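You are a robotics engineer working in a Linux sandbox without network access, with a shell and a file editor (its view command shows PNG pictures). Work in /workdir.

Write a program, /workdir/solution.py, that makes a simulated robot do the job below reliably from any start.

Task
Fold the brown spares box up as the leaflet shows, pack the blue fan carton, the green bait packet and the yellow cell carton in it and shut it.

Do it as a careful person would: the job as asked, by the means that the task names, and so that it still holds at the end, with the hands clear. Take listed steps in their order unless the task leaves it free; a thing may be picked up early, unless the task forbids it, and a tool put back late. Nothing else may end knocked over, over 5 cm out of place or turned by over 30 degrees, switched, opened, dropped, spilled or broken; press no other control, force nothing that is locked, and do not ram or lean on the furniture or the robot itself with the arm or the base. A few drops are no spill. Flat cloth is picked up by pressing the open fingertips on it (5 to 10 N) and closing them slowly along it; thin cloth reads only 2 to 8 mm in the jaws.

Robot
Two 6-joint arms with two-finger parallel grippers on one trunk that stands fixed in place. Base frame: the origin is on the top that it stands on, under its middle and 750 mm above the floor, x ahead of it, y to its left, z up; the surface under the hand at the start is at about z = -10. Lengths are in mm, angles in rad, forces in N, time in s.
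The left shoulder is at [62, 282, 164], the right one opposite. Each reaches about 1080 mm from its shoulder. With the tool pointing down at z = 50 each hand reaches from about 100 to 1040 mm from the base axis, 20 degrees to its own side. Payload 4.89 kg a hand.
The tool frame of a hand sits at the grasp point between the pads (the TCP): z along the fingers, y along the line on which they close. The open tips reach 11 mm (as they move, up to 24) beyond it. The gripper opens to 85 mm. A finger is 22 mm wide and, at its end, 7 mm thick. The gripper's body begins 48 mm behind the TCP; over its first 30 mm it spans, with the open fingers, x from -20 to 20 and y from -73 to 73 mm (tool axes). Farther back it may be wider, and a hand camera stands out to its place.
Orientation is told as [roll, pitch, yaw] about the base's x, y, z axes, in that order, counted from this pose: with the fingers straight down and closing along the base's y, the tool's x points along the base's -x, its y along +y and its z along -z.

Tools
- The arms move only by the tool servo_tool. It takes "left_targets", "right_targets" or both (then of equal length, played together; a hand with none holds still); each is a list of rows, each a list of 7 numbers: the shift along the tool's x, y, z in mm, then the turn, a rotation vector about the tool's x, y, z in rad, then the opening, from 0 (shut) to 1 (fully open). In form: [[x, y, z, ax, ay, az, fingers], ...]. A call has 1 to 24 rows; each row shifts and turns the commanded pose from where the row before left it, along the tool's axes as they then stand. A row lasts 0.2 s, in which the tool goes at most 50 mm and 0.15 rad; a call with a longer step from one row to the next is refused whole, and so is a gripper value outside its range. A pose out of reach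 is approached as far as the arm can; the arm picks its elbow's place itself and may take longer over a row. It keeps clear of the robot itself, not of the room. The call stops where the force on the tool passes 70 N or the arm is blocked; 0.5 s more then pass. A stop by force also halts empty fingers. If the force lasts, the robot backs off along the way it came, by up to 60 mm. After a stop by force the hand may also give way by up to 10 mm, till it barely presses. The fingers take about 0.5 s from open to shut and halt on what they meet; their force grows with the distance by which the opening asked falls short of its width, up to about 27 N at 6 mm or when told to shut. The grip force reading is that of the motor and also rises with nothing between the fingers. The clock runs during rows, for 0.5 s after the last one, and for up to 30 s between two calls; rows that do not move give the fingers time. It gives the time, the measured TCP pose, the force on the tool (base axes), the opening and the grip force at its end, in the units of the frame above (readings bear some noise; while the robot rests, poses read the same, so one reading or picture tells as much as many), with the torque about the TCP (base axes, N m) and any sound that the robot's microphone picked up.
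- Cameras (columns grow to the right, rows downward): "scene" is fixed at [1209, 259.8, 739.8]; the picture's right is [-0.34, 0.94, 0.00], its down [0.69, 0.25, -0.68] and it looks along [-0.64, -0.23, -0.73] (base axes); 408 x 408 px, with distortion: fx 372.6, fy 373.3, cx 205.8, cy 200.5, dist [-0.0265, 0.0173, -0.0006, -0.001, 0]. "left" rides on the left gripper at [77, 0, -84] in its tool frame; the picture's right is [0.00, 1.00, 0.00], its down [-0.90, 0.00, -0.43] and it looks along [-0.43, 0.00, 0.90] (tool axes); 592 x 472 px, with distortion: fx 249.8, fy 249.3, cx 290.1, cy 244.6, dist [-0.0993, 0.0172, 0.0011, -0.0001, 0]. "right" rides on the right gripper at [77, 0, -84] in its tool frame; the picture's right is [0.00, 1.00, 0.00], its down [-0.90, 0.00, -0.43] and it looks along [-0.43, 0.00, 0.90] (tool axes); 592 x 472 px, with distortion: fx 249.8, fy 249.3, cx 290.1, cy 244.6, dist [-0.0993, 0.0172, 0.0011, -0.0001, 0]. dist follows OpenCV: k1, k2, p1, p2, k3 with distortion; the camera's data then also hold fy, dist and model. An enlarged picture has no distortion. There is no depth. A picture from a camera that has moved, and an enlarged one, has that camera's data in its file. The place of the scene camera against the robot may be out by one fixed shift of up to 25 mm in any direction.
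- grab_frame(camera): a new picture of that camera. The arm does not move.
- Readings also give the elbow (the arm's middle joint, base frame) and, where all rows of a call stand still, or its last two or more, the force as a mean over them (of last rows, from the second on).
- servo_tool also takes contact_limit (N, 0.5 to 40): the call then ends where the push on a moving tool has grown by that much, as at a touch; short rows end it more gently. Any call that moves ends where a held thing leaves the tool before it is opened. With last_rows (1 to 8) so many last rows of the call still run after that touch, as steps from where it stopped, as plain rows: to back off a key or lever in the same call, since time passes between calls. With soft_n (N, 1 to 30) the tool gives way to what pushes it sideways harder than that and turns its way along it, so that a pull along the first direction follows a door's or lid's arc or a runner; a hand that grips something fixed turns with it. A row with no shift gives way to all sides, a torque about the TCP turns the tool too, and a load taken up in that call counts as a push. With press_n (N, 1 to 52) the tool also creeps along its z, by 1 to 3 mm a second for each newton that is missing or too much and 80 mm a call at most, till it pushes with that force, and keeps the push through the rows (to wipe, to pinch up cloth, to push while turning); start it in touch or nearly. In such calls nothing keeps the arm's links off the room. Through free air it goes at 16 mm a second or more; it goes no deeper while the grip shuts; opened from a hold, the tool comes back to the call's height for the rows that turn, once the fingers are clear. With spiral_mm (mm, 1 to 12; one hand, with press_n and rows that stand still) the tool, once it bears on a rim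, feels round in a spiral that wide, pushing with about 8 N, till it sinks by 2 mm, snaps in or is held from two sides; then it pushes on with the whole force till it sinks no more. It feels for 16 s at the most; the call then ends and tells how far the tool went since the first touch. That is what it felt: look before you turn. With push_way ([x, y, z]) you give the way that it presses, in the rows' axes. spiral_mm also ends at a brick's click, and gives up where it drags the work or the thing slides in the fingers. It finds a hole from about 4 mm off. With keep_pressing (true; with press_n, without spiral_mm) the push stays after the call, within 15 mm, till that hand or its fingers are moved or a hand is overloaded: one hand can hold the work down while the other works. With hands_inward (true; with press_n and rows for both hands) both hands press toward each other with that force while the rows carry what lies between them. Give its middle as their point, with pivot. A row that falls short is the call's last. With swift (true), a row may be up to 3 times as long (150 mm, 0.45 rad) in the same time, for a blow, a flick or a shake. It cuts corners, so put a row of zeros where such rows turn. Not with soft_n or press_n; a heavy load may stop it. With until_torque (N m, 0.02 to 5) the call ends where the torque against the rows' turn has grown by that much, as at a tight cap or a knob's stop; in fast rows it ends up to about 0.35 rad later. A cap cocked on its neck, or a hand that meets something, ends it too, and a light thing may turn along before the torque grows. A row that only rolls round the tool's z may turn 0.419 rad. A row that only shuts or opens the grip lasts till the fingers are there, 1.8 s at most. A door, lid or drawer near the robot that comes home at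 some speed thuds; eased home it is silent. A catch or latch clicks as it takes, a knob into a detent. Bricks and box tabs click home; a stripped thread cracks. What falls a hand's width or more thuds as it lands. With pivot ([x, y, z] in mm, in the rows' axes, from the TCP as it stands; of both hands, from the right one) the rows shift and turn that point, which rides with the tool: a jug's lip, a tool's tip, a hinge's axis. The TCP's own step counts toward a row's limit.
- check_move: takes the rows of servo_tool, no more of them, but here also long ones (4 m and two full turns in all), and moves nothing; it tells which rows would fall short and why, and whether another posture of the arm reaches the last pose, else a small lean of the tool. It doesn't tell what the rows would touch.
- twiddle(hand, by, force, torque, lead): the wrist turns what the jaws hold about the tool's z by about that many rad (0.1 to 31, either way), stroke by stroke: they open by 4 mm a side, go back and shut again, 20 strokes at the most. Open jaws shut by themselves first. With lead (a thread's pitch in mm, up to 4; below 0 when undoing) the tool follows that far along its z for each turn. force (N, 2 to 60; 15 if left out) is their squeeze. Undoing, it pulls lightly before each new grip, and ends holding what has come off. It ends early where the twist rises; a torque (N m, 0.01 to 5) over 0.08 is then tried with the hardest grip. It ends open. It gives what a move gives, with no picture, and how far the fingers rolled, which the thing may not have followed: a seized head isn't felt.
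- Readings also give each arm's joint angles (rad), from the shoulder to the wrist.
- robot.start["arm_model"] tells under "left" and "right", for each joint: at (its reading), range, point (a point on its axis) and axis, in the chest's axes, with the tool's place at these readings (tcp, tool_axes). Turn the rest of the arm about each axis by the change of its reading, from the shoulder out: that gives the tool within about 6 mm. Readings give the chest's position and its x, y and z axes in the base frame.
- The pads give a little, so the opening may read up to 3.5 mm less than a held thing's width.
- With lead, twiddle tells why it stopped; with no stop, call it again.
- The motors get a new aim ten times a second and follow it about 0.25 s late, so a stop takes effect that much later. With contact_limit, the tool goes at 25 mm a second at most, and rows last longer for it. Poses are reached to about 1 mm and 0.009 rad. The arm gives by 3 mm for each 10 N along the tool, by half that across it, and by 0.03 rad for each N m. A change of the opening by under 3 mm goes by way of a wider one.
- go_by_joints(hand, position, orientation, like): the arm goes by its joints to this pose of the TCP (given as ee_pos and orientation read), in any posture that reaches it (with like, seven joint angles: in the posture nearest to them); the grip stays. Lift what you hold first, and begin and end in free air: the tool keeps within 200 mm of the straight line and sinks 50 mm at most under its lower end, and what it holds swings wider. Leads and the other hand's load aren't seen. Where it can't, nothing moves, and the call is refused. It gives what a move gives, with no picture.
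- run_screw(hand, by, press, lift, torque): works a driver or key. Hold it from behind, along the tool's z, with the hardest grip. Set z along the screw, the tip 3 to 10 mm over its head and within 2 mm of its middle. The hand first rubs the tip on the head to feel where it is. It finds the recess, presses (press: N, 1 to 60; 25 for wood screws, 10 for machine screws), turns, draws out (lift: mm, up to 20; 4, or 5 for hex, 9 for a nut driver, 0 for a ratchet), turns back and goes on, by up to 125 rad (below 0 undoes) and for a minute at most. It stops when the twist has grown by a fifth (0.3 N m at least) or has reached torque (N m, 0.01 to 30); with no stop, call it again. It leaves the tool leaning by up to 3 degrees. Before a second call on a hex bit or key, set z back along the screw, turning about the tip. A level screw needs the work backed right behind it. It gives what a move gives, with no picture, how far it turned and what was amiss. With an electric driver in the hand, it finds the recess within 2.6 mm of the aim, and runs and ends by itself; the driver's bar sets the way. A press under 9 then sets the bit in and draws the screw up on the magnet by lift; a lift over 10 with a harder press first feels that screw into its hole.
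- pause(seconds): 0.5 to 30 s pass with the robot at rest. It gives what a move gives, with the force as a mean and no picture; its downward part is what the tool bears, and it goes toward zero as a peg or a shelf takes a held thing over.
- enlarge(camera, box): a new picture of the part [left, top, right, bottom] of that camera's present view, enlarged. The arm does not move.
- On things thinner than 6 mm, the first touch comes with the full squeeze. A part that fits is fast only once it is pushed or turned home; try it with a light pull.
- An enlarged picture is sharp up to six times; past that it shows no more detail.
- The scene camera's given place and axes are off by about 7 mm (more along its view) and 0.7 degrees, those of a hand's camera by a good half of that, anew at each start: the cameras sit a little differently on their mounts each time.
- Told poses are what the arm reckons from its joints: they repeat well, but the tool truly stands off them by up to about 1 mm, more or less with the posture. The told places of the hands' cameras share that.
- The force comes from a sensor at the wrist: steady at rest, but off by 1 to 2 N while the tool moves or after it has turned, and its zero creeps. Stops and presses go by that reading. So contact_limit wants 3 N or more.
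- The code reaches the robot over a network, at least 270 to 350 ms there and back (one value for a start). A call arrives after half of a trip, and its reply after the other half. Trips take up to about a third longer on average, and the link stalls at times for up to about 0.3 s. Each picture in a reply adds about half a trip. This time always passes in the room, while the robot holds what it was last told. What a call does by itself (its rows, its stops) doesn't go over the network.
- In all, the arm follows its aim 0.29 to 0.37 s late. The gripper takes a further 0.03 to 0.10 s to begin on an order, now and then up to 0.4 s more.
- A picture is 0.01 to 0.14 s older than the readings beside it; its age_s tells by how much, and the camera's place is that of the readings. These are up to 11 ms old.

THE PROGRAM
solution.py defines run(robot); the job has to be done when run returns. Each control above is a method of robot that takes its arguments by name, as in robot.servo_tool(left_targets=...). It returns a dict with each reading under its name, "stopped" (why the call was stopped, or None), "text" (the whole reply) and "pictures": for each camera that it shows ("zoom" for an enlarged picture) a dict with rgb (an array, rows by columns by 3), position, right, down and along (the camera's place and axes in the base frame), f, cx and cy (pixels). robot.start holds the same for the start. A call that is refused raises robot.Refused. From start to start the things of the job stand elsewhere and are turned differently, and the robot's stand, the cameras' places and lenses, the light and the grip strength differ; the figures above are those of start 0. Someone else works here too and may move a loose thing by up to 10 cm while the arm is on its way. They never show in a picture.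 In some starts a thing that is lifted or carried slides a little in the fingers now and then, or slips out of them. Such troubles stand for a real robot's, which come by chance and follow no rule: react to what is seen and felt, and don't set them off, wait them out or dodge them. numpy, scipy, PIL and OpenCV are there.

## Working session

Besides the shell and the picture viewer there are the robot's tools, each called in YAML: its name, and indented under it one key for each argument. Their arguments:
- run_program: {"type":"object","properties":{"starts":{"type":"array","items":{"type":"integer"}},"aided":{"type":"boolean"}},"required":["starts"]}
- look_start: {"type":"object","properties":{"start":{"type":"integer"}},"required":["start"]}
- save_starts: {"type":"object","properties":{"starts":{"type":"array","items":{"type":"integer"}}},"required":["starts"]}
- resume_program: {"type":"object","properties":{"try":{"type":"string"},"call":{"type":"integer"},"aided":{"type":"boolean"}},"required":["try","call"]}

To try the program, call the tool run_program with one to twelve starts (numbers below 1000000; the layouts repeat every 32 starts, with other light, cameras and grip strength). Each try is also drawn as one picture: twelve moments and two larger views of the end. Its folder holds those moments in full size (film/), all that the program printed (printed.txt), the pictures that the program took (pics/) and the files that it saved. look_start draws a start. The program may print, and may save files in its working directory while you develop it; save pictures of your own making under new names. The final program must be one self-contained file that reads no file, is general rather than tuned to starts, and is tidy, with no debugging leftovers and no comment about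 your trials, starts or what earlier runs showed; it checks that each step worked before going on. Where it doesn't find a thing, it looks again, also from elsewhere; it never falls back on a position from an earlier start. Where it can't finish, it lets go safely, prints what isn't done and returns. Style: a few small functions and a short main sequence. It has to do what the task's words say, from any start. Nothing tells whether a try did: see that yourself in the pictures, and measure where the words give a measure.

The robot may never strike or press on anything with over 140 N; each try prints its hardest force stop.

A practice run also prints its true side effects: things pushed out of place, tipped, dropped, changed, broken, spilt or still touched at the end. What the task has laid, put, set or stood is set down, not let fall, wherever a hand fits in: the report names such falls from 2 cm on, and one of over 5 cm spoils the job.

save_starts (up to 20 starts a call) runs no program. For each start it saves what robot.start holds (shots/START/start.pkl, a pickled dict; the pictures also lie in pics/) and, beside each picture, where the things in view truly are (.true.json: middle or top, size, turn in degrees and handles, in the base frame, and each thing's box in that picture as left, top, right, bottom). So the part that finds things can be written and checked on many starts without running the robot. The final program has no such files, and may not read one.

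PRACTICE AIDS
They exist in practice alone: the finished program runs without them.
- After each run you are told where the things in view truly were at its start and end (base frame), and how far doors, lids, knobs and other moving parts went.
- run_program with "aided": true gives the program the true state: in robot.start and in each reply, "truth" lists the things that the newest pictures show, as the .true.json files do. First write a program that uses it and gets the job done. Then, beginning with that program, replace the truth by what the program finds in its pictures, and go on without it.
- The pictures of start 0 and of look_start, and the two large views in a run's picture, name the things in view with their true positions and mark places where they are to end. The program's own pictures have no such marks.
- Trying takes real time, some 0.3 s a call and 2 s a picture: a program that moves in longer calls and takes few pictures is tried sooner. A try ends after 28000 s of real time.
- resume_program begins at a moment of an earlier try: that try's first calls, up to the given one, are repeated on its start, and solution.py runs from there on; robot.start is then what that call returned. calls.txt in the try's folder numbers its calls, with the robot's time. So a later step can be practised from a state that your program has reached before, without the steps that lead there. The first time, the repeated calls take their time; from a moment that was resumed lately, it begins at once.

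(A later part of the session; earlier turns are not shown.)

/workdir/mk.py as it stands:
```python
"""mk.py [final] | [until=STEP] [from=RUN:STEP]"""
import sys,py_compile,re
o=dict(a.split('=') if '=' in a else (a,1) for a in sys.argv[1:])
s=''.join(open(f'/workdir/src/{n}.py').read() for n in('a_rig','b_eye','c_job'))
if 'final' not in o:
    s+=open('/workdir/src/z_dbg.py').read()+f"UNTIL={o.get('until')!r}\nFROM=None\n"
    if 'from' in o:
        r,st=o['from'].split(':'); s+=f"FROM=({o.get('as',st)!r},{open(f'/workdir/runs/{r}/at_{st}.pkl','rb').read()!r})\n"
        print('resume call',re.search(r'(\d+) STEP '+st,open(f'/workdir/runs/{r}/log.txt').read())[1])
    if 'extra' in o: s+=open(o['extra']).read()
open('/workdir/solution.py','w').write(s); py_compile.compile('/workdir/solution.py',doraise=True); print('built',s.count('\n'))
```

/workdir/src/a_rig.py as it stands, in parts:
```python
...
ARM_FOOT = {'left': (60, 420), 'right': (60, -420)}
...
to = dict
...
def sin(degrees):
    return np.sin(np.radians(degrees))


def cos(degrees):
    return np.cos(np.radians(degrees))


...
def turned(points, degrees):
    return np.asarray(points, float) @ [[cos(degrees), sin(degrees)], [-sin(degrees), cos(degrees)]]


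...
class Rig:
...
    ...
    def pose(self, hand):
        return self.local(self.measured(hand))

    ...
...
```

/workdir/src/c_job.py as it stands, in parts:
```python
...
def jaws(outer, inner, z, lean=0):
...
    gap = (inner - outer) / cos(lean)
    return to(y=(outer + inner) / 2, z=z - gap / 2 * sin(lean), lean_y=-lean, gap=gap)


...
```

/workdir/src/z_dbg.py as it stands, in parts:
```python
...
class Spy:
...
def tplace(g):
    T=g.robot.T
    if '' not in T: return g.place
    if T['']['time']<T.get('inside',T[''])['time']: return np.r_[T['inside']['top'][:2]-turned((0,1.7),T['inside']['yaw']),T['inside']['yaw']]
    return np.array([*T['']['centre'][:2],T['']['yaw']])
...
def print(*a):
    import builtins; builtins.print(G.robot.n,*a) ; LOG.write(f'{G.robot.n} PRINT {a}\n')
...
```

View /workdir/view/s.png

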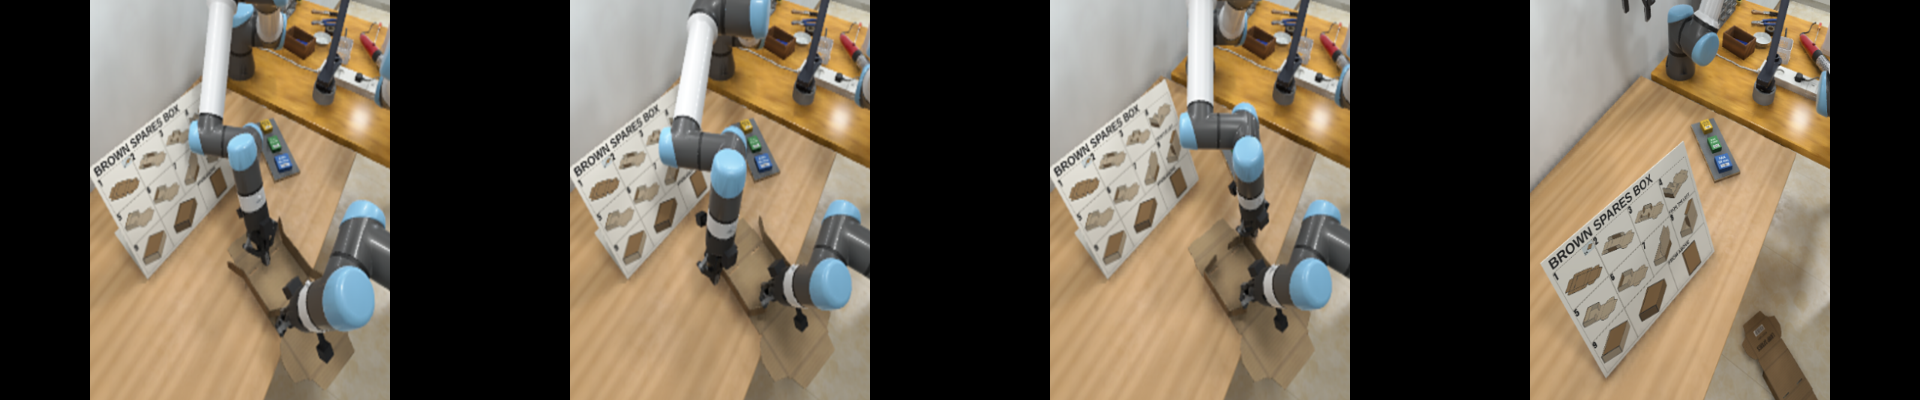

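```bash
cd /workdir && grep -E "LOOK|hold|press" runs/051_start10/log.txt | sed -n 14,20p | cut -c1-140; cat > x_base.py <<'E'
def rehold(rig, hand):
    a=rig.aim[hand]; out=a[:2]-ARM_FOOT[hand]; a[:2]-=.2*24*out/np.linalg.norm(out); a[2]-=23.3; a[6]=0
def tab(rig,tag=''):
    T=rig.robot.T; a=np.cumsum([T[n]['now'] for n in('front wall','wall top','inner wall')]); L=np.array([45,6.8,44.6]); p=rig.pose('right')
    print(tag,f"y{p['y']:.1f} z{p['z']:.1f} g{p['gap']:.1f}",np.r_[turned(rig.state['right_wrist_force'][:2],20),rig.state['right_wrist_force'][2]].round(),[T[n]['now'] for n in('front wall','wall top','inner wall')],'tab %.2f %.2f'%(-61.6-L@cos(a),1.5+L@sin(a)),'clicks',rig.clicks)
def run(robot):
    global G
    G=rig=Rig(Spy(robot)); rig.place=tplace(rig); rehold(rig,'left'); experiment(rig)
E
cat x_base.py - > x.py <<'E'
def experiment(rig):
    def m(tag,*w,**k): rig.move('right',*w,**k); tab(rig,tag)
    m('in',jaws(-80, -30, 70), jaws(-75, -40, 20), step=6)
    for g in (0,6,7.5):
        m('near',to(y=-58.3,z=18,gap=14),step=2,rest=2)
        m(f'pinch{g}',to(gap=g),to(z=22),step=1.5,rest=4)
        m('open',to(gap=14,z=26),to(gap=24),step=1.5,rest=3)
    m('near',to(y=-58.3,z=38,gap=14),step=4,rest=2)
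    m(f'pinch',to(gap=0),to(z=42),step=1.5,rest=4)
    m('open',to(gap=14,z=44),to(gap=24),step=1,rest=3)
E
python mk.py extra=x.py
```

```text
93 hold l(0.4 32.3 109.3) g0 F2
94 press l(0.6 32.4 16.7) g0 F2
95 press l(0.2 32.4 7.8) g0 F52
98 LOOK 18 [728.1 126.5 -19.8] err [ 0.1 -0.5  0.2] q 0.2 0.2 0.2 0.23 0.23
166 hold l(0.1 31.4 109.3) g0 F2
167 press l(-0.3 32.2 16.6) g0 F2
168 press l(-0.6 32.0 8.1) g0 F53
built 888
```

resume_program:
  try: "051_start10"
  call: 139
  aided: true

```text
start 10: the program ran to its end; ended at 465 s after 13 calls; force stops 0; side effects: spares box is still touched; picture: runs/052_start10/film.png
truly, at the start (base frame, mm): brown spares box middle [747.0, 51.0, -8.0], turned -95.0 degrees; blue fan carton middle [427.0, -75.0, 11.0], turned -35.0 degrees; brown spares box inside top [749.0, 51.0, -7.0], turned -95.0 degrees; green bait packet middle [472.0, -2.0, 11.0], turned -31.0 degrees; yellow cell carton middle [516.0, 71.0, 12.0], turned -28.0 degrees; box leaflet middle [720.0, -331.0, 123.0], turned 168.0 degrees; brown spares box left front ear middle [671.0, 162.0, -8.0], turned to -0.0 degrees (shut 90.0, open 0.0); brown spares box left side middle [757.0, 154.0, -8.0], turned to -0.0 degrees (shut 90.0, open 0.0); narrow parts board middle [472.0, -2.0, -4.0], turned -31.0 degrees; brown spares box right front ear middle [651.0, -45.0, -8.0], turned to -0.0 degrees (shut 90.0, open 0.0); brown spares box inner wall middle [612.0, 63.0, -8.0], turned to 0.0 degrees (shut 90.0, open 0.0); brown spares box wall top middle [638.0, 61.0, -8.0], turned to -0.0 degrees (shut 90.0, open 0.0); brown spares box front wall middle [663.0, 59.0, -8.0], turned to -0.0 degrees (shut 90.0, open 0.0);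 brown spares box left back ear middle [840.0, 146.0, -8.0], turned to 0.0 degrees (shut 90.0, open 0.0); brown spares box right side middle [737.0, -53.0, -8.0], turned to -0.0 degrees (shut 90.0, open 0.0)
truly, at the end (base frame, mm): brown spares box middle [728.0, 126.0, -9.0], turned -20.0 degrees; blue fan carton middle [411.0, -93.0, 11.0], turned -42.0 degrees; brown spares box inside top [729.0, 127.0, -7.0], turned -20.0 degrees; green bait packet middle [464.0, -27.0, 11.0], turned -39.0 degrees; yellow cell carton middle [517.0, 39.0, 12.0], turned -36.0 degrees; brown spares box wall top middle [708.0, 71.0, 37.0], turned to 77.9 degrees (shut 90.0, open 0.0); brown spares box back wall middle [756.0, 205.0, -8.0], turned to 1.7 degrees (shut 90.0, open 0.0); brown spares box inner wall middle [710.0, 74.0, 16.0], turned to 101.0 degrees (shut 90.0, open 0.0); brown spares box front wall middle [707.0, 68.0, 14.0], turned to 89.5 degrees (shut 90.0, open 0.0); brown spares box left back ear middle [696.0, 212.0, 14.0], turned to 60.4 degrees (shut 90.0, open 0.0); brown spares box right back ear middle [809.0, 173.0, 14.0], turned to 59.1 degrees (shut 90.0, open 0.0); brown spares box right front ear middle [759.0, 53.0, 15.0], turned to 89.6 degrees (shut 90.0, open 0.0); brown spares box left front ear middle [659.0, 89.0, 14.0], turned to 89.6 degrees (shut 90.0, open 0.0); brown spares box right side middle [805.0, 98.0, 14.0], turned to 88.7 degrees (shut 90.0, open 0.0); brown spares box left side middle [651.0, 153.0, 14.0], turned to 89.8 degrees (shut 90.0, open 0.0); brown spares box lid middle [783.0, 280.0, -6.0], turned to -0.5 degrees (shut 90.0, open 0.0)
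truly, parts that move: brown spares box left front ear turns from 90 (shut) to 0 (open) degrees: -0 at the start, -50.1 to 135.6 on the way, 89.6 at the end; brown spares box left side turns from 90 (shut) to 0 (open) degrees: -0 at the start, -0 to 152 on the way, 89.8 at the end; brown spares box right front ear turns from 90 (shut) to 0 (open) degrees: -0 at the start, -29.1 to 135.3 on the way, 89.6 at the end; brown spares box inner wall turns from 90 (shut) to 0 (open) degrees: 0 at the start, 0 to 109.5 on the way, 101 at the end; brown spares box wall top turns from 90 (shut) to 0 (open) degrees: -0 at the start, -0 to 98.1 on the way, 77.9 at the end; brown spares box front wall turns from 90 (shut) to 0 (open) degrees: -0 at the start, -0.1 to 90.5 on the way, 89.5 at the end; brown spares box left back ear turns from 90 (shut) to 0 (open) degrees: 0 at the start, -50.1 to 106.1 on the way, 60.4 at the end; brown spares box right side turns from 90 (shut) to 0 (open) degrees: -0 at the start, -0 to 146.9 on the way, 88.7 at the end
1 in y-56.8 z19.5 g35.1 [-1. -1.  0.] [89.7, 69.8, 107.9] tab -53.44 4.33 clicks 0
2 near y-57.6 z18.5 g14.0 [-0. -0.  1.] [89.7, 69.8, 107.8] tab -53.37 4.33 clicks 0
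3 pinch0 y-58.1 z18.8 g9.2 [-3. -4. -5.] [89.9, 71.2, 109.0] tab -55.32 4.10 clicks 0
4 open y-57.7 z25.6 g24.4 [-1. -1.  1.] [89.6, 76.1, 102.7] tab -54.08 3.60 clicks 0
5 near y-57.5 z18.0 g14.0 [-1. -0.  1.] [89.5, 76.6, 102.3] tab -54.15 3.55 clicks 0
6 pinch6 y-58.3 z19.3 g9.7 [-0.  2. -7.] [89.7, 77.5, 102.9] tab -55.28 3.41 clicks 0
7 open y-57.8 z25.6 g24.4 [-1. -2.  1.] [89.5, 77.5, 101.4] tab -54.12 3.45 clicks 0
8 near y-57.8 z18.0 g14.4 [-1. -0.  1.] [89.5, 77.6, 101.3] tab -54.12 3.43 clicks 0
9 pinch7.5 y-58.1 z19.3 g9.7 [-3. -3. -5.] [89.6, 78.8, 101.6] tab -55.25 3.27 clicks 0
10 open y-57.7 z25.4 g23.9 [-1. -0.  1.] [89.5, 78.7, 100.2] tab -54.09 3.31 clicks 0
11 near y-57.7 z37.9 g14.0 [-1. -1.  1.] [89.5, 78.7, 100.2] tab -54.09 3.31 clicks 0
12 pinch y-58.0 z38.7 g9.7 [ 1. -1. -6.] [89.6, 78.5, 101.9] tab -55.26 3.30 clicks 0
13 open y-57.7 z43.8 g23.9 [-1. -1.  2.] [89.5, 77.9, 101.0] tab -54.11 3.40 clicks 0
```

```bash
cd /workdir && cat src/a_rig.py && cat src/c_job.py
```

```text
import re
from collections import namedtuple
from contextlib import contextmanager, suppress

import cv2
import numpy as np
from scipy.ndimage import gaussian_filter, map_coordinates
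from scipy.optimize import least_squares
from scipy.spatial.transform import Rotation

TABLE = -10.0
DOWN = np.diag([-1.0, 1.0, -1.0])
ARM_FOOT = {'left': (60, 420), 'right': (60, -420)}
LEAST_SPIN = {'left': -15, 'right': 15}
FIELDS = ('x', 'y', 'z', 'spin', 'lean_x', 'lean_y', 'gap')
to = dict


class Unfinished(Exception):
    """A step did not work."""


def tries(trouble, ways=range(3)):
    """Yields each way to try; a loop that uses them all up has failed."""
    yield from ways
    raise Unfinished(trouble)


def sin(degrees):
    return np.sin(np.radians(degrees))


def cos(degrees):
    return np.cos(np.radians(degrees))


def wrap(degrees, period=360):
    return (degrees + period / 2) % period - period / 2


def turned(points, degrees):
    return np.asarray(points, float) @ [[cos(degrees), sin(degrees)], [-sin(degrees), cos(degrees)]]


def placed(points, place):
    """Points of a frame that lies at place = (x, y, yaw), in the base frame."""
    return turned(points, place[2]) + place[:2]


def tip_length(gap):
    """How far the fingertips reach beyond the TCP."""
    return np.sqrt(57.5 ** 2 - (gap / 2 - 5.7) ** 2) - 33.4


def tool_frame(pose):
    lean = Rotation.from_rotvec([-pose[5], pose[4], 0], degrees=True)
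    axes = (lean * Rotation.from_euler('z', pose[3] - 180, degrees=True)).as_matrix() @ DOWN
    return pose[:3] + [0, 0, TABLE] - tip_length(pose[6]) * axes[:, 2], axes


def servo_row(start, end):
    (here, axes), (there, new_axes) = tool_frame(start), tool_frame(end)
    turn = Rotation.from_matrix(axes.T @ new_axes).as_rotvec()
    return np.r_[(there - here) @ axes, turn, np.clip(end[6] / 85, 0, 1)].round(7).tolist()


class Rig:
    """Moves the hands through waypoints given in the frame at self.place, which is that of the box.

    A pose holds FIELDS: the point between the fingertips (z above the table), the azimuth of the
    hand's camera, the degrees by which the wrist leans toward x and y, and the opening in mm.
    """

    def __init__(self, robot):
        self.robot, self.state, self.clicks = robot, robot.start, 0
        self.place, self.angles = np.zeros(3), {}
        self.aim = {hand: self.measured(hand) for hand in ARM_FOOT}
        self.mounts = {hand: np.zeros(6) for hand in ARM_FOOT}

    @contextmanager
    def frame(self, *place):
        outer, self.place = self.place, np.array(place, float)
        try:
            yield
        finally:
            self.place = outer

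    def subframe(self, x, y, yaw):
        return self.frame(*placed((x, y), self.place), self.place[2] + yaw)

    def measured(self, hand):
        turn = Rotation.from_euler('xyz', self.state[hand + '_orientation'])
        up, gap = turn.apply([0, 0, 1]), min(self.state[hand + '_opening'], 85)
        lean = np.degrees(up[:2]) / np.sinc(np.arccos(min(up[2], 1)) / np.pi)
        spin = (Rotation.from_rotvec([lean[1], -lean[0], 0], degrees=True) * turn).as_rotvec(degrees=True)[2]
        tip = self.state[hand + '_ee_pos'] - tip_length(gap) * up - [0, 0, TABLE]
        return np.r_[tip, (spin + 180 - LEAST_SPIN[hand]) % 360 + LEAST_SPIN[hand], lean, gap]

    def local(self, pose):
        yaw = self.place[2]
        values = np.r_[turned(pose[:2] - self.place[:2], -yaw), pose[2], pose[3] - yaw, turned(pose[4:6], -yaw), pose[6]]
        return dict(zip(FIELDS, values))

    def pose(self, hand):
        return self.local(self.measured(hand))

    def force(self, hand):
        return np.linalg.norm(self.state[hand + '_wrist_force'])

    def changed(self, hand, pose, change):
        p = np.array(list({**self.local(pose), **change}.values()), float)
        spin = (p[3] + self.place[2] - LEAST_SPIN[hand]) % 360 + LEAST_SPIN[hand]
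        return np.r_[placed(p[:2], self.place), p[2], spin, turned(p[4:6], self.place[2]), p[6]]

    def move(self, hand, *waypoints, step=30, rest=0, **options):
        """Each waypoint names the fields that change; step is in mm a row, rest in rows at the end."""
        path = [self.aim[hand]]
        for change in waypoints:
            end = self.changed(hand, path[-1], change)
            span = end - path[-1]
            rows = 1 + int(max(np.linalg.norm(span[:3]) / step, np.linalg.norm(span[3:6]) / 8))
            path.extend(np.linspace(path[-1], end, rows + 1)[1:])
        self.play({hand: path + path[-1:] * rest}, options)
        if self.aim[hand][2] > 65 and self.force(hand) < 6:
            # Rows are relative, so in free air the reckoned aim is drawn toward the readings.
            self.aim[hand][:6] += wrap(self.measured(hand) - self.aim[hand])[:6] / 2

    def play(self, paths, options):
        """Card that slides off a finger ends a call as a lost load; both hands then take up their aims again."""
        while max(map(len, paths.values())) > 1:
            rows = {hand + '_targets': list(map(servo_row, path, path[1:25])) for hand, path in paths.items()}
            self.note(self.robot.servo_tool(**rows, **options))
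            lost = re.search(r'row (\d+).*left the tool', self.state['text'])
            here = {hand: np.r_[self.measured(hand)[:6], aim[6]] for hand, aim in self.aim.items()}
            if not lost and (self.state['stopped'] or 'out of reach' in self.state['text']):
                self.aim.update({hand: here[hand] for hand in (here if self.state['stopped'] else paths)})
                if 'contact_limit' in options:
                    return
                raise Unfinished('a move fell short: ' + (self.state['stopped'] or 'out of reach'))
            done = int(lost[1]) if lost else max(map(len, rows.values()))
            paths = {hand: path[done:] for hand, path in paths.items()}
            self.aim.update({hand: path[0] for hand, path in paths.items()})
            if lost:
                length = max(map(len, paths.values()))
                paths = {hand: [*np.linspace(np.r_[here[hand][:6], aim[6]], aim, 5), *paths.get(hand, [aim] * length)]
                         for hand, aim in self.aim.items()}

    def wait(self, seconds):
        self.note(self.robot.pause(seconds=seconds))

    def note(self, state):
        self.state = state
        self.clicks += state['text'].count('click')


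Item = namedtuple('Item', 'name size colours spot')
ITEMS = (Item('blue fan carton', (54, 54, 18), ((98, 90, 35), (120, 255, 255)), (-33, -16)),
         Item('green bait packet', (40, 56, 17), ((42, 60, 35), (85, 255, 255)), (28, 27)),
         Item('yellow cell carton', (38, 46, 20), ((19, 145, 50), (32, 255, 255)), (37, -20)))
BOARD = 12
WORK_YAW = -20
BLANK_CORNERS = np.concatenate([flat[:, :2] for _, flat in PANELS.values()])
UPRIGHT = to(lean_x=0, lean_y=0)
FRONT_GRIP = to(UPRIGHT, x=0, y=-58.3, z=19, spin=180)


def hover(rig, hand, x, y, z, azimuth, tilt=25):
    """Brings the open hand over a point of the table; at a tilt of 25 its camera looks straight down."""
    lean_x, lean_y = turned((-tilt, 0), azimuth)
    with rig.frame(0, 0, 0):
        rig.move(hand, to(z=max(rig.aim[hand][2], z)), to(x=x, y=y, spin=azimuth, lean_x=lean_x, lean_y=lean_y, gap=85), to(z=z))


def park(rig, hand):
    if hand == 'left':
        hover(rig, hand, 560, 400, 250, 180, 0)
    else:
        with rig.frame(0, 0, 0):
            rig.move(hand, to(z=max(rig.aim[hand][2], 170)), to(x=min(rig.aim[hand][0], 560), z=340))
        hover(rig, hand, 380, -400, 340, 180, 0)


def picture(rig, hand):
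    return View(rig.robot.grab_frame(camera=hand)['pictures'][hand], rig.mounts[hand])


def view_from(rig, hand, *where):
    hover(rig, hand, *where)
    return picture(rig, hand)


def survey(rig, hand):
    """Views the flat blank from three sides, which tells both where it lies and how the camera sits on the hand."""
    mount, flat = rig.mounts[hand], visible_pieces(PANELS, {}, np.array([0, 0, 300]))

    def model(values):
        mount[:] = values[3:]
        return [(view, flat, values[:3]) for view in views]
    for x, y in tries('the flat box is not found', ((720, 30), (740, 0), (670, 60))):
        mount[:] = 0
        views = [view_from(rig, hand, x, y, *pose) for pose in ((270, 60, 25), (150, 180, 0), (180, 290, 25))]
        guess = np.r_[views[0].search(flat, np.array([x, y, 0]), 180, 180), mount]
        values, match = fit(model, guess, [20, 20, 5, 4, 4, 8, 0.6, 0.6, 0.6], (14, 10, 6, 4, 3, 3))
        if match > 0.15:
            rig.place = values[:3]
            return


def view_box(rig, hand, x, y, z):
    """A view straight down on this point of the box, as far as the arm reaches."""
    azimuth = WORK_YAW + (270 if hand == 'left' else 90)
    x, y = placed((x, y), rig.place) - turned((85, 0), azimuth)
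    return view_from(rig, hand, min(x, 755), y, z, azimuth)


def steady_pieces(rig, view):
    """The edges in view of those panels that lie flat or stand square."""
    steady = [name for name in PANELS if all(rig.angles.get(link, 0) in (0, 90) for link in lineage(name))]
    return visible_pieces(steady, rig.angles, view.eye(rig.place))


def look(rig, hand='left', y=0):
    """Finds the box anew, wherever it has been pushed. Gives the view."""
    for x, z in tries('the box is not found again', ((0, 180), (-50, 220), (-20, 160))):
        view = view_box(rig, hand, x, y, z)
        pieces = steady_pieces(rig, view)
        guesses = rig.place, view.search(pieces, rig.place, 120, 24)
        place, match = max((view.locate(pieces, guess) for guess in guesses), key=lambda found: found[1])
        if match > 0.15:
            rig.place = place
            return view


def crease(rig, name, least, fold, hand='left', y=0):
    """Folds a panel of the held box till it is seen to stay bent by at least so many degrees."""
    attempts = tries(f'the {name} does not stay folded')
    while rig.angles.get(name, 0) < least:
        next(attempts)
        rig.angles[name] = least - 1
        fold()
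        view = view_box(rig, hand, 0, y, 180)
        if name != 'flap':
            rig.place = view.locate(steady_pieces(rig, view), rig.place)[0]
        rig.angles[name] = view.bend(name, rig.angles, rig.place)


def press(rig, hand, depth):
    """Bears on the card under the shut fingers; the arm yields outward, so the aim is drawn in."""
    pose = rig.local(rig.aim[hand])
    out = turned(rig.aim[hand][:2] - ARM_FOOT[hand], -rig.place[2])
    x, y = (pose['x'], pose['y']) - 0.2 * depth * out / np.linalg.norm(out)
    touch = CARD + 11 * sin(np.hypot(pose['lean_x'], pose['lean_y']))
    rig.move(hand, to(z=touch + 8))
    rig.move(hand, to(z=touch), to(x=x, y=y, z=touch - depth), step=4, rest=1)


def hold(rig, hand, x, y, azimuth, lean):
    """Pins the card to the table, with the wrist leaning out of the other hand's way."""
    rig.move(hand, to(x=x, y=y, z=110, spin=azimuth, lean_x=lean * cos(azimuth), lean_y=lean * sin(azimuth), gap=0))
    press(rig, hand, 24)


def pinch(rig, hand, grip):
    rig.move(hand, to(grip, z=110, gap=45), grip)
    rig.move(hand, to(gap=24), to(gap=13), to(gap=0), rest=3)
    if not 1.5 < rig.pose(hand)['gap'] < 13:
        raise Unfinished('the wall is not between the fingers')


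def let_go(rig, hand):
    rig.move(hand, to(gap=13), to(gap=24), to(gap=40), rest=3)
    rig.move(hand, to(z=110))


def slide(rig, hand, grip, *places):
    """Slides the box through these places by the wall that the hand has pinched."""
    for place in places:
        rig.place = np.array(place, float)
        rig.move(hand, grip, step=15)


def berth(rig, yaw):
    """Where the blank, at this yaw, is in reach of both hands and clear of the things and the leaflet."""
    out = (yaw - WORK_YAW) % 180 + WORK_YAW
    x = np.clip(rig.clear_from - turned(BLANK_CORNERS, yaw)[:, 0].min(), 730, min(785 + out, 840))
    return np.array([x, 65 + 69 * abs(cos(yaw)), yaw])


def drag_to_berth(rig):
    for _ in tries('the flat box does not slide', range(6)):
        goal = berth(rig, rig.place[2])
        x, y = 1.15 * (goal - rig.place)[:2]
        if np.hypot(x, y) < 17:
            return
        with rig.subframe(0, 20, -rig.place[2]):
            rig.move('left', to(x=0, y=0, z=80, spin=0, lean_x=-10, lean_y=0, gap=0))
            press(rig, 'left', 8)
            rig.move('left', to(x=0.6 * max(x, 0), y=0.3 * y), to(x=x, y=y), step=10, rest=1)
        rig.place = goal
        look(rig)


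def lift_edge(rig, hand, length, spin, bite=5.5, rise=1, top=45):
    """In a frame with y on the crease and x along the panel: pushes on the free edge and swings it up.

    Gives the x at which the finger's side would be over the crease, as felt at the edge.
    """
    rig.move(hand, to(UPRIGHT, x=length + 20, y=0, z=75, spin=spin, gap=0), to(z=8))
    rig.move(hand, to(z=-2), to(x=length + 7.5, z=-4), step=3, rest=1)
    felt, reach = rig.pose(hand)['x'] - length, length - bite
    rig.move(hand, *[to(x=felt + reach * cos(a), z=rise * reach * sin(a) - 1) for a in np.arange(-170 / length, top, 150 / length)])
    return felt


def fold_over(rig, hinge, length, bite, way, seconds):
    """Lifts a panel by its edge and holds it bent past the angle at which it is to rest."""
    with rig.subframe(*hinge):
        felt = lift_edge(rig, 'left', length, 180 * (abs(wrap(rig.place[2] - 110)) > 90), bite)
        rig.move('left', *[to(x=felt + x, z=z) for x, z in way], step=5, rest=1)
        rig.wait(seconds)
        rig.move('left', to(x=felt + max(way[-1][0], -10), z=length - 5), to(x=felt + 10, z=length), to(x=felt + 30, z=80), step=8)


def fold_side(rig, s, y):
    way = (22, 36), (0, 36), (-14, 35), (-27, 29), (-35, 17)
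    for end in ('front', 'back'):
        rig.angles.setdefault(f'{SIDES[s]} {end} ear', -25)
    crease(rig, f'{SIDES[s]} side', 70, lambda: fold_over(rig, (81.5 * s, y, 90 - 90 * s), 45, 5.5, way, 8))


def turn_ear(rig, hand, s, end, angle, lean):
    """Sweeps the ear at this side and end of the box inward by the angle."""
    def beside(a):
        off = 1.5 + 11 * abs(sin(a)) + 9 * abs(cos(a))
        return to(x=s * (82 - 36 * sin(a) + off * cos(a)), y=end * (58.3 + 36 * cos(a) + off * sin(a)))
    rig.move(hand, to(x=124 * s, y=48 * end, z=70, spin=90 * end, lean_x=lean[0] * s, lean_y=lean[1], gap=0), to(z=7 + abs(lean[1]) / 5))
    rig.move(hand, *map(beside, np.linspace(-20, angle, 9)), step=8)
    rig.wait(4)
    rig.move(hand, *map(beside, np.linspace(angle, 50, 5)), to(z=70), step=15)


def lay_out(rig):
    """bring the flat box within reach"""
    park(rig, 'right')
    rig.clear_from = max(find_item(rig, item)[0] for item in ITEMS) + 70
    survey(rig, 'left')
    drag_to_berth(rig)
    park(rig, 'left')
    survey(rig, 'right')


def fold_first_side(rig):
    """fold up the first side"""
    hover(rig, 'right', 600, -40, 200, 230, 0)
    out = (rig.place[2] - WORK_YAW) % 180 + WORK_YAW
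    s, azimuth = round(cos(out - rig.place[2])), (250 if out < 40 else max(215, out + 100)) - rig.place[2]
    hold(rig, 'right', 42 * cos(azimuth), 42 * sin(azimuth), azimuth, 25)
    look(rig)
    fold_side(rig, s, -10 * sin(azimuth))


def turn_blank(rig):
    """turn the box by that side"""
    park(rig, 'right')
    s = max(SIDES, key=lambda s: rig.angles.get(f'{SIDES[s]} side', 0))
    for _ in tries('the box does not follow the hand'):
        look(rig)
        turn = wrap(rig.place[2] - WORK_YAW)
        if abs(turn) < 5 and np.linalg.norm((berth(rig, WORK_YAW) - rig.place)[:2]) < 12:
            return
        grip = to(UPRIGHT, x=81.5 * s, y=0, z=14, spin=90 if abs(wrap(WORK_YAW + turn / 2 - 75)) < 90 else 270)
        pinch(rig, 'left', grip)
        slide(rig, 'left', grip, *[berth(rig, WORK_YAW + a) for a in np.linspace(turn, 0, 7)])
        let_go(rig, 'left')


def fold_second_side(rig):
    """fold up the second side and turn in the back ears"""
    hover(rig, 'right', 480, -100, 340, 180, 0)
    hold(rig, 'right', 0, -42, 270, 25)
    look(rig)
    for s in SIDES:
        fold_side(rig, s, 10)
    for s, side in SIDES.items():
        crease(rig, f'{side} back ear', 30, lambda: turn_ear(rig, 'left', s, 1, 110, (0, 22)))


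def roll_front_over(rig):
    """A first lift sets the crease of the wall's top; then the finger gets under the edge and rolls the wall over the ears."""
    way = (90, 2), (85, 14), (78, 26), (68, 34), (57, 39), (45, 42), (30, 53), (15, 59), (0, 62), (-15, 61), (-26, 57), (-31, 50), (-31, 43)
    with rig.subframe(0, -61.6, -90):
        felt = lift_edge(rig, 'right', 93.4, 0, rise=0.88, top=40)
        rig.move('right', to(x=felt + 88, z=28), to(x=felt + 98, z=13), to(z=2), step=6)
        rig.move('right', *[to(x=felt + x, z=z) for x, z in way], step=4, rest=2)


def jaws(outer, inner, z, lean=0):
    """The waypoint with the fingertips at these two y, the inner one at this height."""
    gap = (inner - outer) / cos(lean)
    return to(y=(outer + inner) / 2, z=z - gap / 2 * sin(lean), lean_y=-lean, gap=gap)


def lock_front(rig):
    """Straddles the wall, squeezes the inner wall home and presses on the top till the tabs click into their slots."""
    clicks = rig.clicks
    for waypoint in (to(spin=180), jaws(-56, -38, 43), jaws(-84, -37, 43), jaws(-84, -37, 43, 14), jaws(-63, -30, 43, 16),
                     jaws(-63, -30, 34, 10), jaws(-63, -31, 26, 4), jaws(-63, -36, 20)):
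        rig.move('right', waypoint, step=3)
    for _ in tries('the tabs of the front wall do not click home', range(5)):
        rig.move('right', jaws(-63, -41, 15), jaws(-63, -45, 16), jaws(-63, -49, 17), to(y=-58.3, z=18, gap=0), to(z=22), step=1.5, rest=5)
        thickness = rig.pose('right')['gap']
        rig.move('right', to(gap=14), to(gap=24), to(gap=30), rest=3)
        if thickness < 11.5:
            rig.move('right', to(z=60), to(z=58, gap=0), step=15, rest=3)
            rig.move('right', to(z=48), to(y=-60.7, z=36), step=3, rest=15)
            rig.move('right', to(y=-58.3, z=50), to(z=70), step=6)
            if rig.clicks > clicks:
                return
            rig.move('right', jaws(-80, -30, 70), jaws(-75, -30, 22), step=6)


def fold_front(rig):
    """turn in the front ears and lock the front wall over them"""
    rig.move('right', to(z=max(110, rig.aim['right'][2])), to(UPRIGHT, x=0, y=-120, z=130, spin=270))
    hold(rig, 'left', 0, 32, 90, 30)
    look(rig, 'right')
    for s, side in SIDES.items():
        crease(rig, f'{side} front ear', 55, lambda: turn_ear(rig, 'right', s, -1, 140, (-12, -4)), 'right')
    rig.angles['front wall'] = 45
    roll_front_over(rig)
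    lock_front(rig)
    rig.angles.update(dict.fromkeys(('left side', 'right side', 'front wall', 'wall top', 'inner wall'), 90))
    rig.move('left', to(z=110), to(y=130))


def square_back_ears(rig):
    """set the back ears square, clear of the back wall"""
    look(rig, 'right')
    pinch(rig, 'right', FRONT_GRIP)
    for s, side in SIDES.items():
        rig.angles[f'{side} back ear'] = 61
        crease(rig, f'{side} back ear', 75, lambda: turn_ear(rig, 'left', s, 1, 158, (0, 22)))
    slide(rig, 'right', FRONT_GRIP, (730, 20, WORK_YAW))
    let_go(rig, 'right')


def fold_lid_edges(rig):
    """fold the lid's wings and flap"""
    look(rig, y=110)
    hold(rig, 'right', 0, 135, 270, 30)
    way = (18, 29), (0, 29), (-12, 28), (-24, 22), (-32, 14), (-36, 12)
    for s, side in SIDES.items():
        crease(rig, f'{side} wing', 75, lambda: fold_over(rig, (77 * s, 178, 90 - 90 * s), 37, 6.5, way, 8), y=175)
    # The flap is bent less: its spring against the front wall is what keeps the lid shut.
    crease(rig, 'flap', 35, lambda: fold_over(rig, (0, 219.8, 90), 36.2, 6.5, ((18, 27), (0, 27), (-6, 27)), 0.5), y=290)
    rig.move('right', to(z=110))


def raise_back_wall(rig):
    """raise the back wall"""
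    def corner(x, z):
        return to(x=x + 7.8, z=z - 7.8)
    look(rig, 'right')
    pinch(rig, 'right', FRONT_GRIP)
    slide(rig, 'right', FRONT_GRIP, (730, 130, WORK_YAW))
    look(rig)
    rig.angles['back wall'] = 47
    with rig.subframe(0, 61.6, 90):
        # The lid now reaches over the table's edge, so the finger gets under it.
        rig.move('left', to(corner(205, 70), y=0, spin=0, lean_x=45, lean_y=0, gap=0), corner(195, -22), corner(150, -22))
        for a in (0, 15, 30, 45, 60, 75, 90, 100):
            rig.move('left', corner(143 * cos(a), 143 * sin(a)), step=10)
            if rig.force('left') > 15:
                raise Unfinished('the back wall is stuck')
        rig.wait(8)
        rig.move('left', *[corner(143 * cos(a), 143 * sin(a)) for a in (80, 60, 40)], corner(200, 80), to(z=200), step=15)
    let_go(rig, 'right')
    park(rig, 'right')


def find_item(rig, item):
    for where in tries(f'the {item.name} is not found', ((400, 0, 280, 30), (600, 60, 280, 60), (740, 120, 250, 250), (330, 100, 280, 90))):
        place = view_from(rig, 'left', *where).spot(item, BOARD)
        if place is not None:
            return place


def lower(rig, z):
    """Lowers the left hand to this height or till it touches. Gives the height reached."""
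    rig.move('left', to(z=z), step=3, contact_limit=5)
    return rig.pose('left')['z']


def pick(rig, item, place, crosswise):
    """Lifts the item by its ends, or crosswise, once two looks agree on its place. Tells whether it is held."""
    width, period = item.size[not crosswise], 90 if item.size[0] == item.size[1] else 180
    for _ in tries(f'the {item.name} does not lie still', range(12)):
        view = view_from(rig, 'left', *place[:2], 70, (place[2] - 35) % period + 35 + 90 * crosswise, 0)
        before, place = place, view.spot(item, BOARD)
        if place is None:
            return False
        if np.linalg.norm((place - before)[:2]) < 2 and abs(wrap(place[2] - before[2], period)) < 4:
            break
    with rig.frame(*place):
        rig.move('left', to(x=0, y=0, z=52, gap=width + 10), rest=2)
    floor = lower(rig, 0)
    better = view.spot(item, floor)
    with rig.frame(*(place if better is None else better)):
        rig.move('left', to(x=0, y=0, z=floor + 5))
    rig.move('left', to(gap=width - 10), rest=3)
    rig.move('left', to(z=60))
    return rig.pose('left')['gap'] > width - 6


def set_down(rig, x, y):
    """Sets the held item down here unless something is in the way. Tells whether the hand is empty."""
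    rig.move('left', to(x=x, y=y, spin=90))
    asked = rig.aim['left'][6]
    if rig.pose('left')['gap'] < asked + 4:
        return True
    height = lower(rig, 3)
    if height < 19:
        rig.move('left', to(z=height + 0.5, gap=asked + 14), rest=4)
    rig.move('left', to(z=60), step=15)
    return height < 19


def pack_items(rig):
    """pack the three things"""
    missed = 0
    for _ in tries('they do not all lie in the box', range(10)):
        view = look(rig, y=-70)
        seen = {item: view.spot(item, CARD) for item in ITEMS}
        astray = [item for item, place in seen.items()
                  if place is None or abs(turned((place - rig.place)[:2], -rig.place[2]) - item.spot).max() > 6.5]
        if not astray:
            return
        item, crosswise = astray[0], missed % 3 == 2
        if pick(rig, item, find_item(rig, item) if seen[item] is None else seen[item], crosswise):
            # What cannot go straight to its spot is laid before the box and gripped anew.
            missed = 0
            if crosswise or not set_down(rig, *item.spot):
                set_down(rig, 0, -125)
        else:
            missed += 1


def shut_lid(rig):
    """shut the lid"""
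    def low_finger(y, z, lean):
        return to(y=61.6 + y - 42.5 * cos(lean), z=z + 42.5 * sin(lean), lean_y=lean)

    def high_finger(y, z):
        return low_finger(y + 85 * cos(55), z - 85 * sin(55), 55)
    # The left hand's open jaws bear on the back wall and the lid; the right steadies the box, then guides the flap in.
    rig.move('left', to(high_finger(190, 220), x=0, spin=180, lean_x=0, gap=85), high_finger(190, 90))
    rig.move('right', to(x=0, y=-65, z=110, spin=270, lean_x=0, lean_y=-27, gap=0), to(z=53))
    rig.move('right', to(z=45), to(y=-67, z=36), step=4, rest=1)
    rig.move('left', high_finger(105, 85), high_finger(65, 110), high_finger(25, 120), high_finger(-15, 118),
             low_finger(-1, 36, 55), low_finger(0, 28, 50), low_finger(1, 24, 46), step=6)
    rig.wait(8)
    rig.move('right', to(z=50), step=4)
    rig.move('right', to(y=-100, z=60), to(y=-95, z=80, lean_y=-5))
    rig.move('right', to(y=-79, z=79), to(y=-73, z=68), to(y=-67, z=57), to(y=-62, z=50), to(z=43), step=3)
    for z, lean in ((18, 40), (16, 35), (16, 31), (16, 27), (16, 24)):
        rig.move('left', low_finger(1, z, lean), step=4)
    rig.move('right', to(z=56), to(y=-52), to(z=42), step=4)
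    rig.wait(8)
    rig.move('left', low_finger(10, 22, 25), step=3)
    rig.move('left', low_finger(60, 70, 45), to(z=180), step=10)
    rig.move('right', to(z=56), step=4)
    rig.wait(10)
    rig.angles.update({'back wall': 90, 'lid': 89, 'flap': 89})
    view = look(rig, 'right', -40)
    if view.bend('lid', rig.angles, rig.place) < 83 or any(view.spot(item, CARD) is not None for item in ITEMS):
        raise Unfinished('the lid does not stay shut')


def withdraw(rig):
    """Lets go of whatever the hands press or pinch and takes them up and away."""
    for hand in ARM_FOOT:
        with suppress(Unfinished):
            pose = rig.pose(hand)
            if 1.5 < pose['gap'] < 70:
                rig.move(hand, to(z=pose['z'] + 1, gap=pose['gap'] + 15), rest=4)
            rig.move(hand, to(z=max(pose['z'], 170)), step=15)
        with suppress(Unfinished):
            park(rig, hand)


def attempt(rig, step):
    for _ in range(2):
        try:
            step(rig)
            return True
        except (Unfinished, rig.robot.Refused) as trouble:
            print(f'Could not {step.__doc__}: {trouble}.')
            withdraw(rig)
    return False


def run(robot):
    rig = Rig(robot)
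    steps = [lay_out, fold_first_side, turn_blank, fold_second_side, fold_front, square_back_ears,
             fold_lid_edges, raise_back_wall, pack_items, shut_lid]
    while steps and attempt(rig, steps[0]):
        steps.pop(0)
    print('Not done: ' + '; '.join(step.__doc__ for step in steps) if steps else 'The box is folded, packed and shut.')
```

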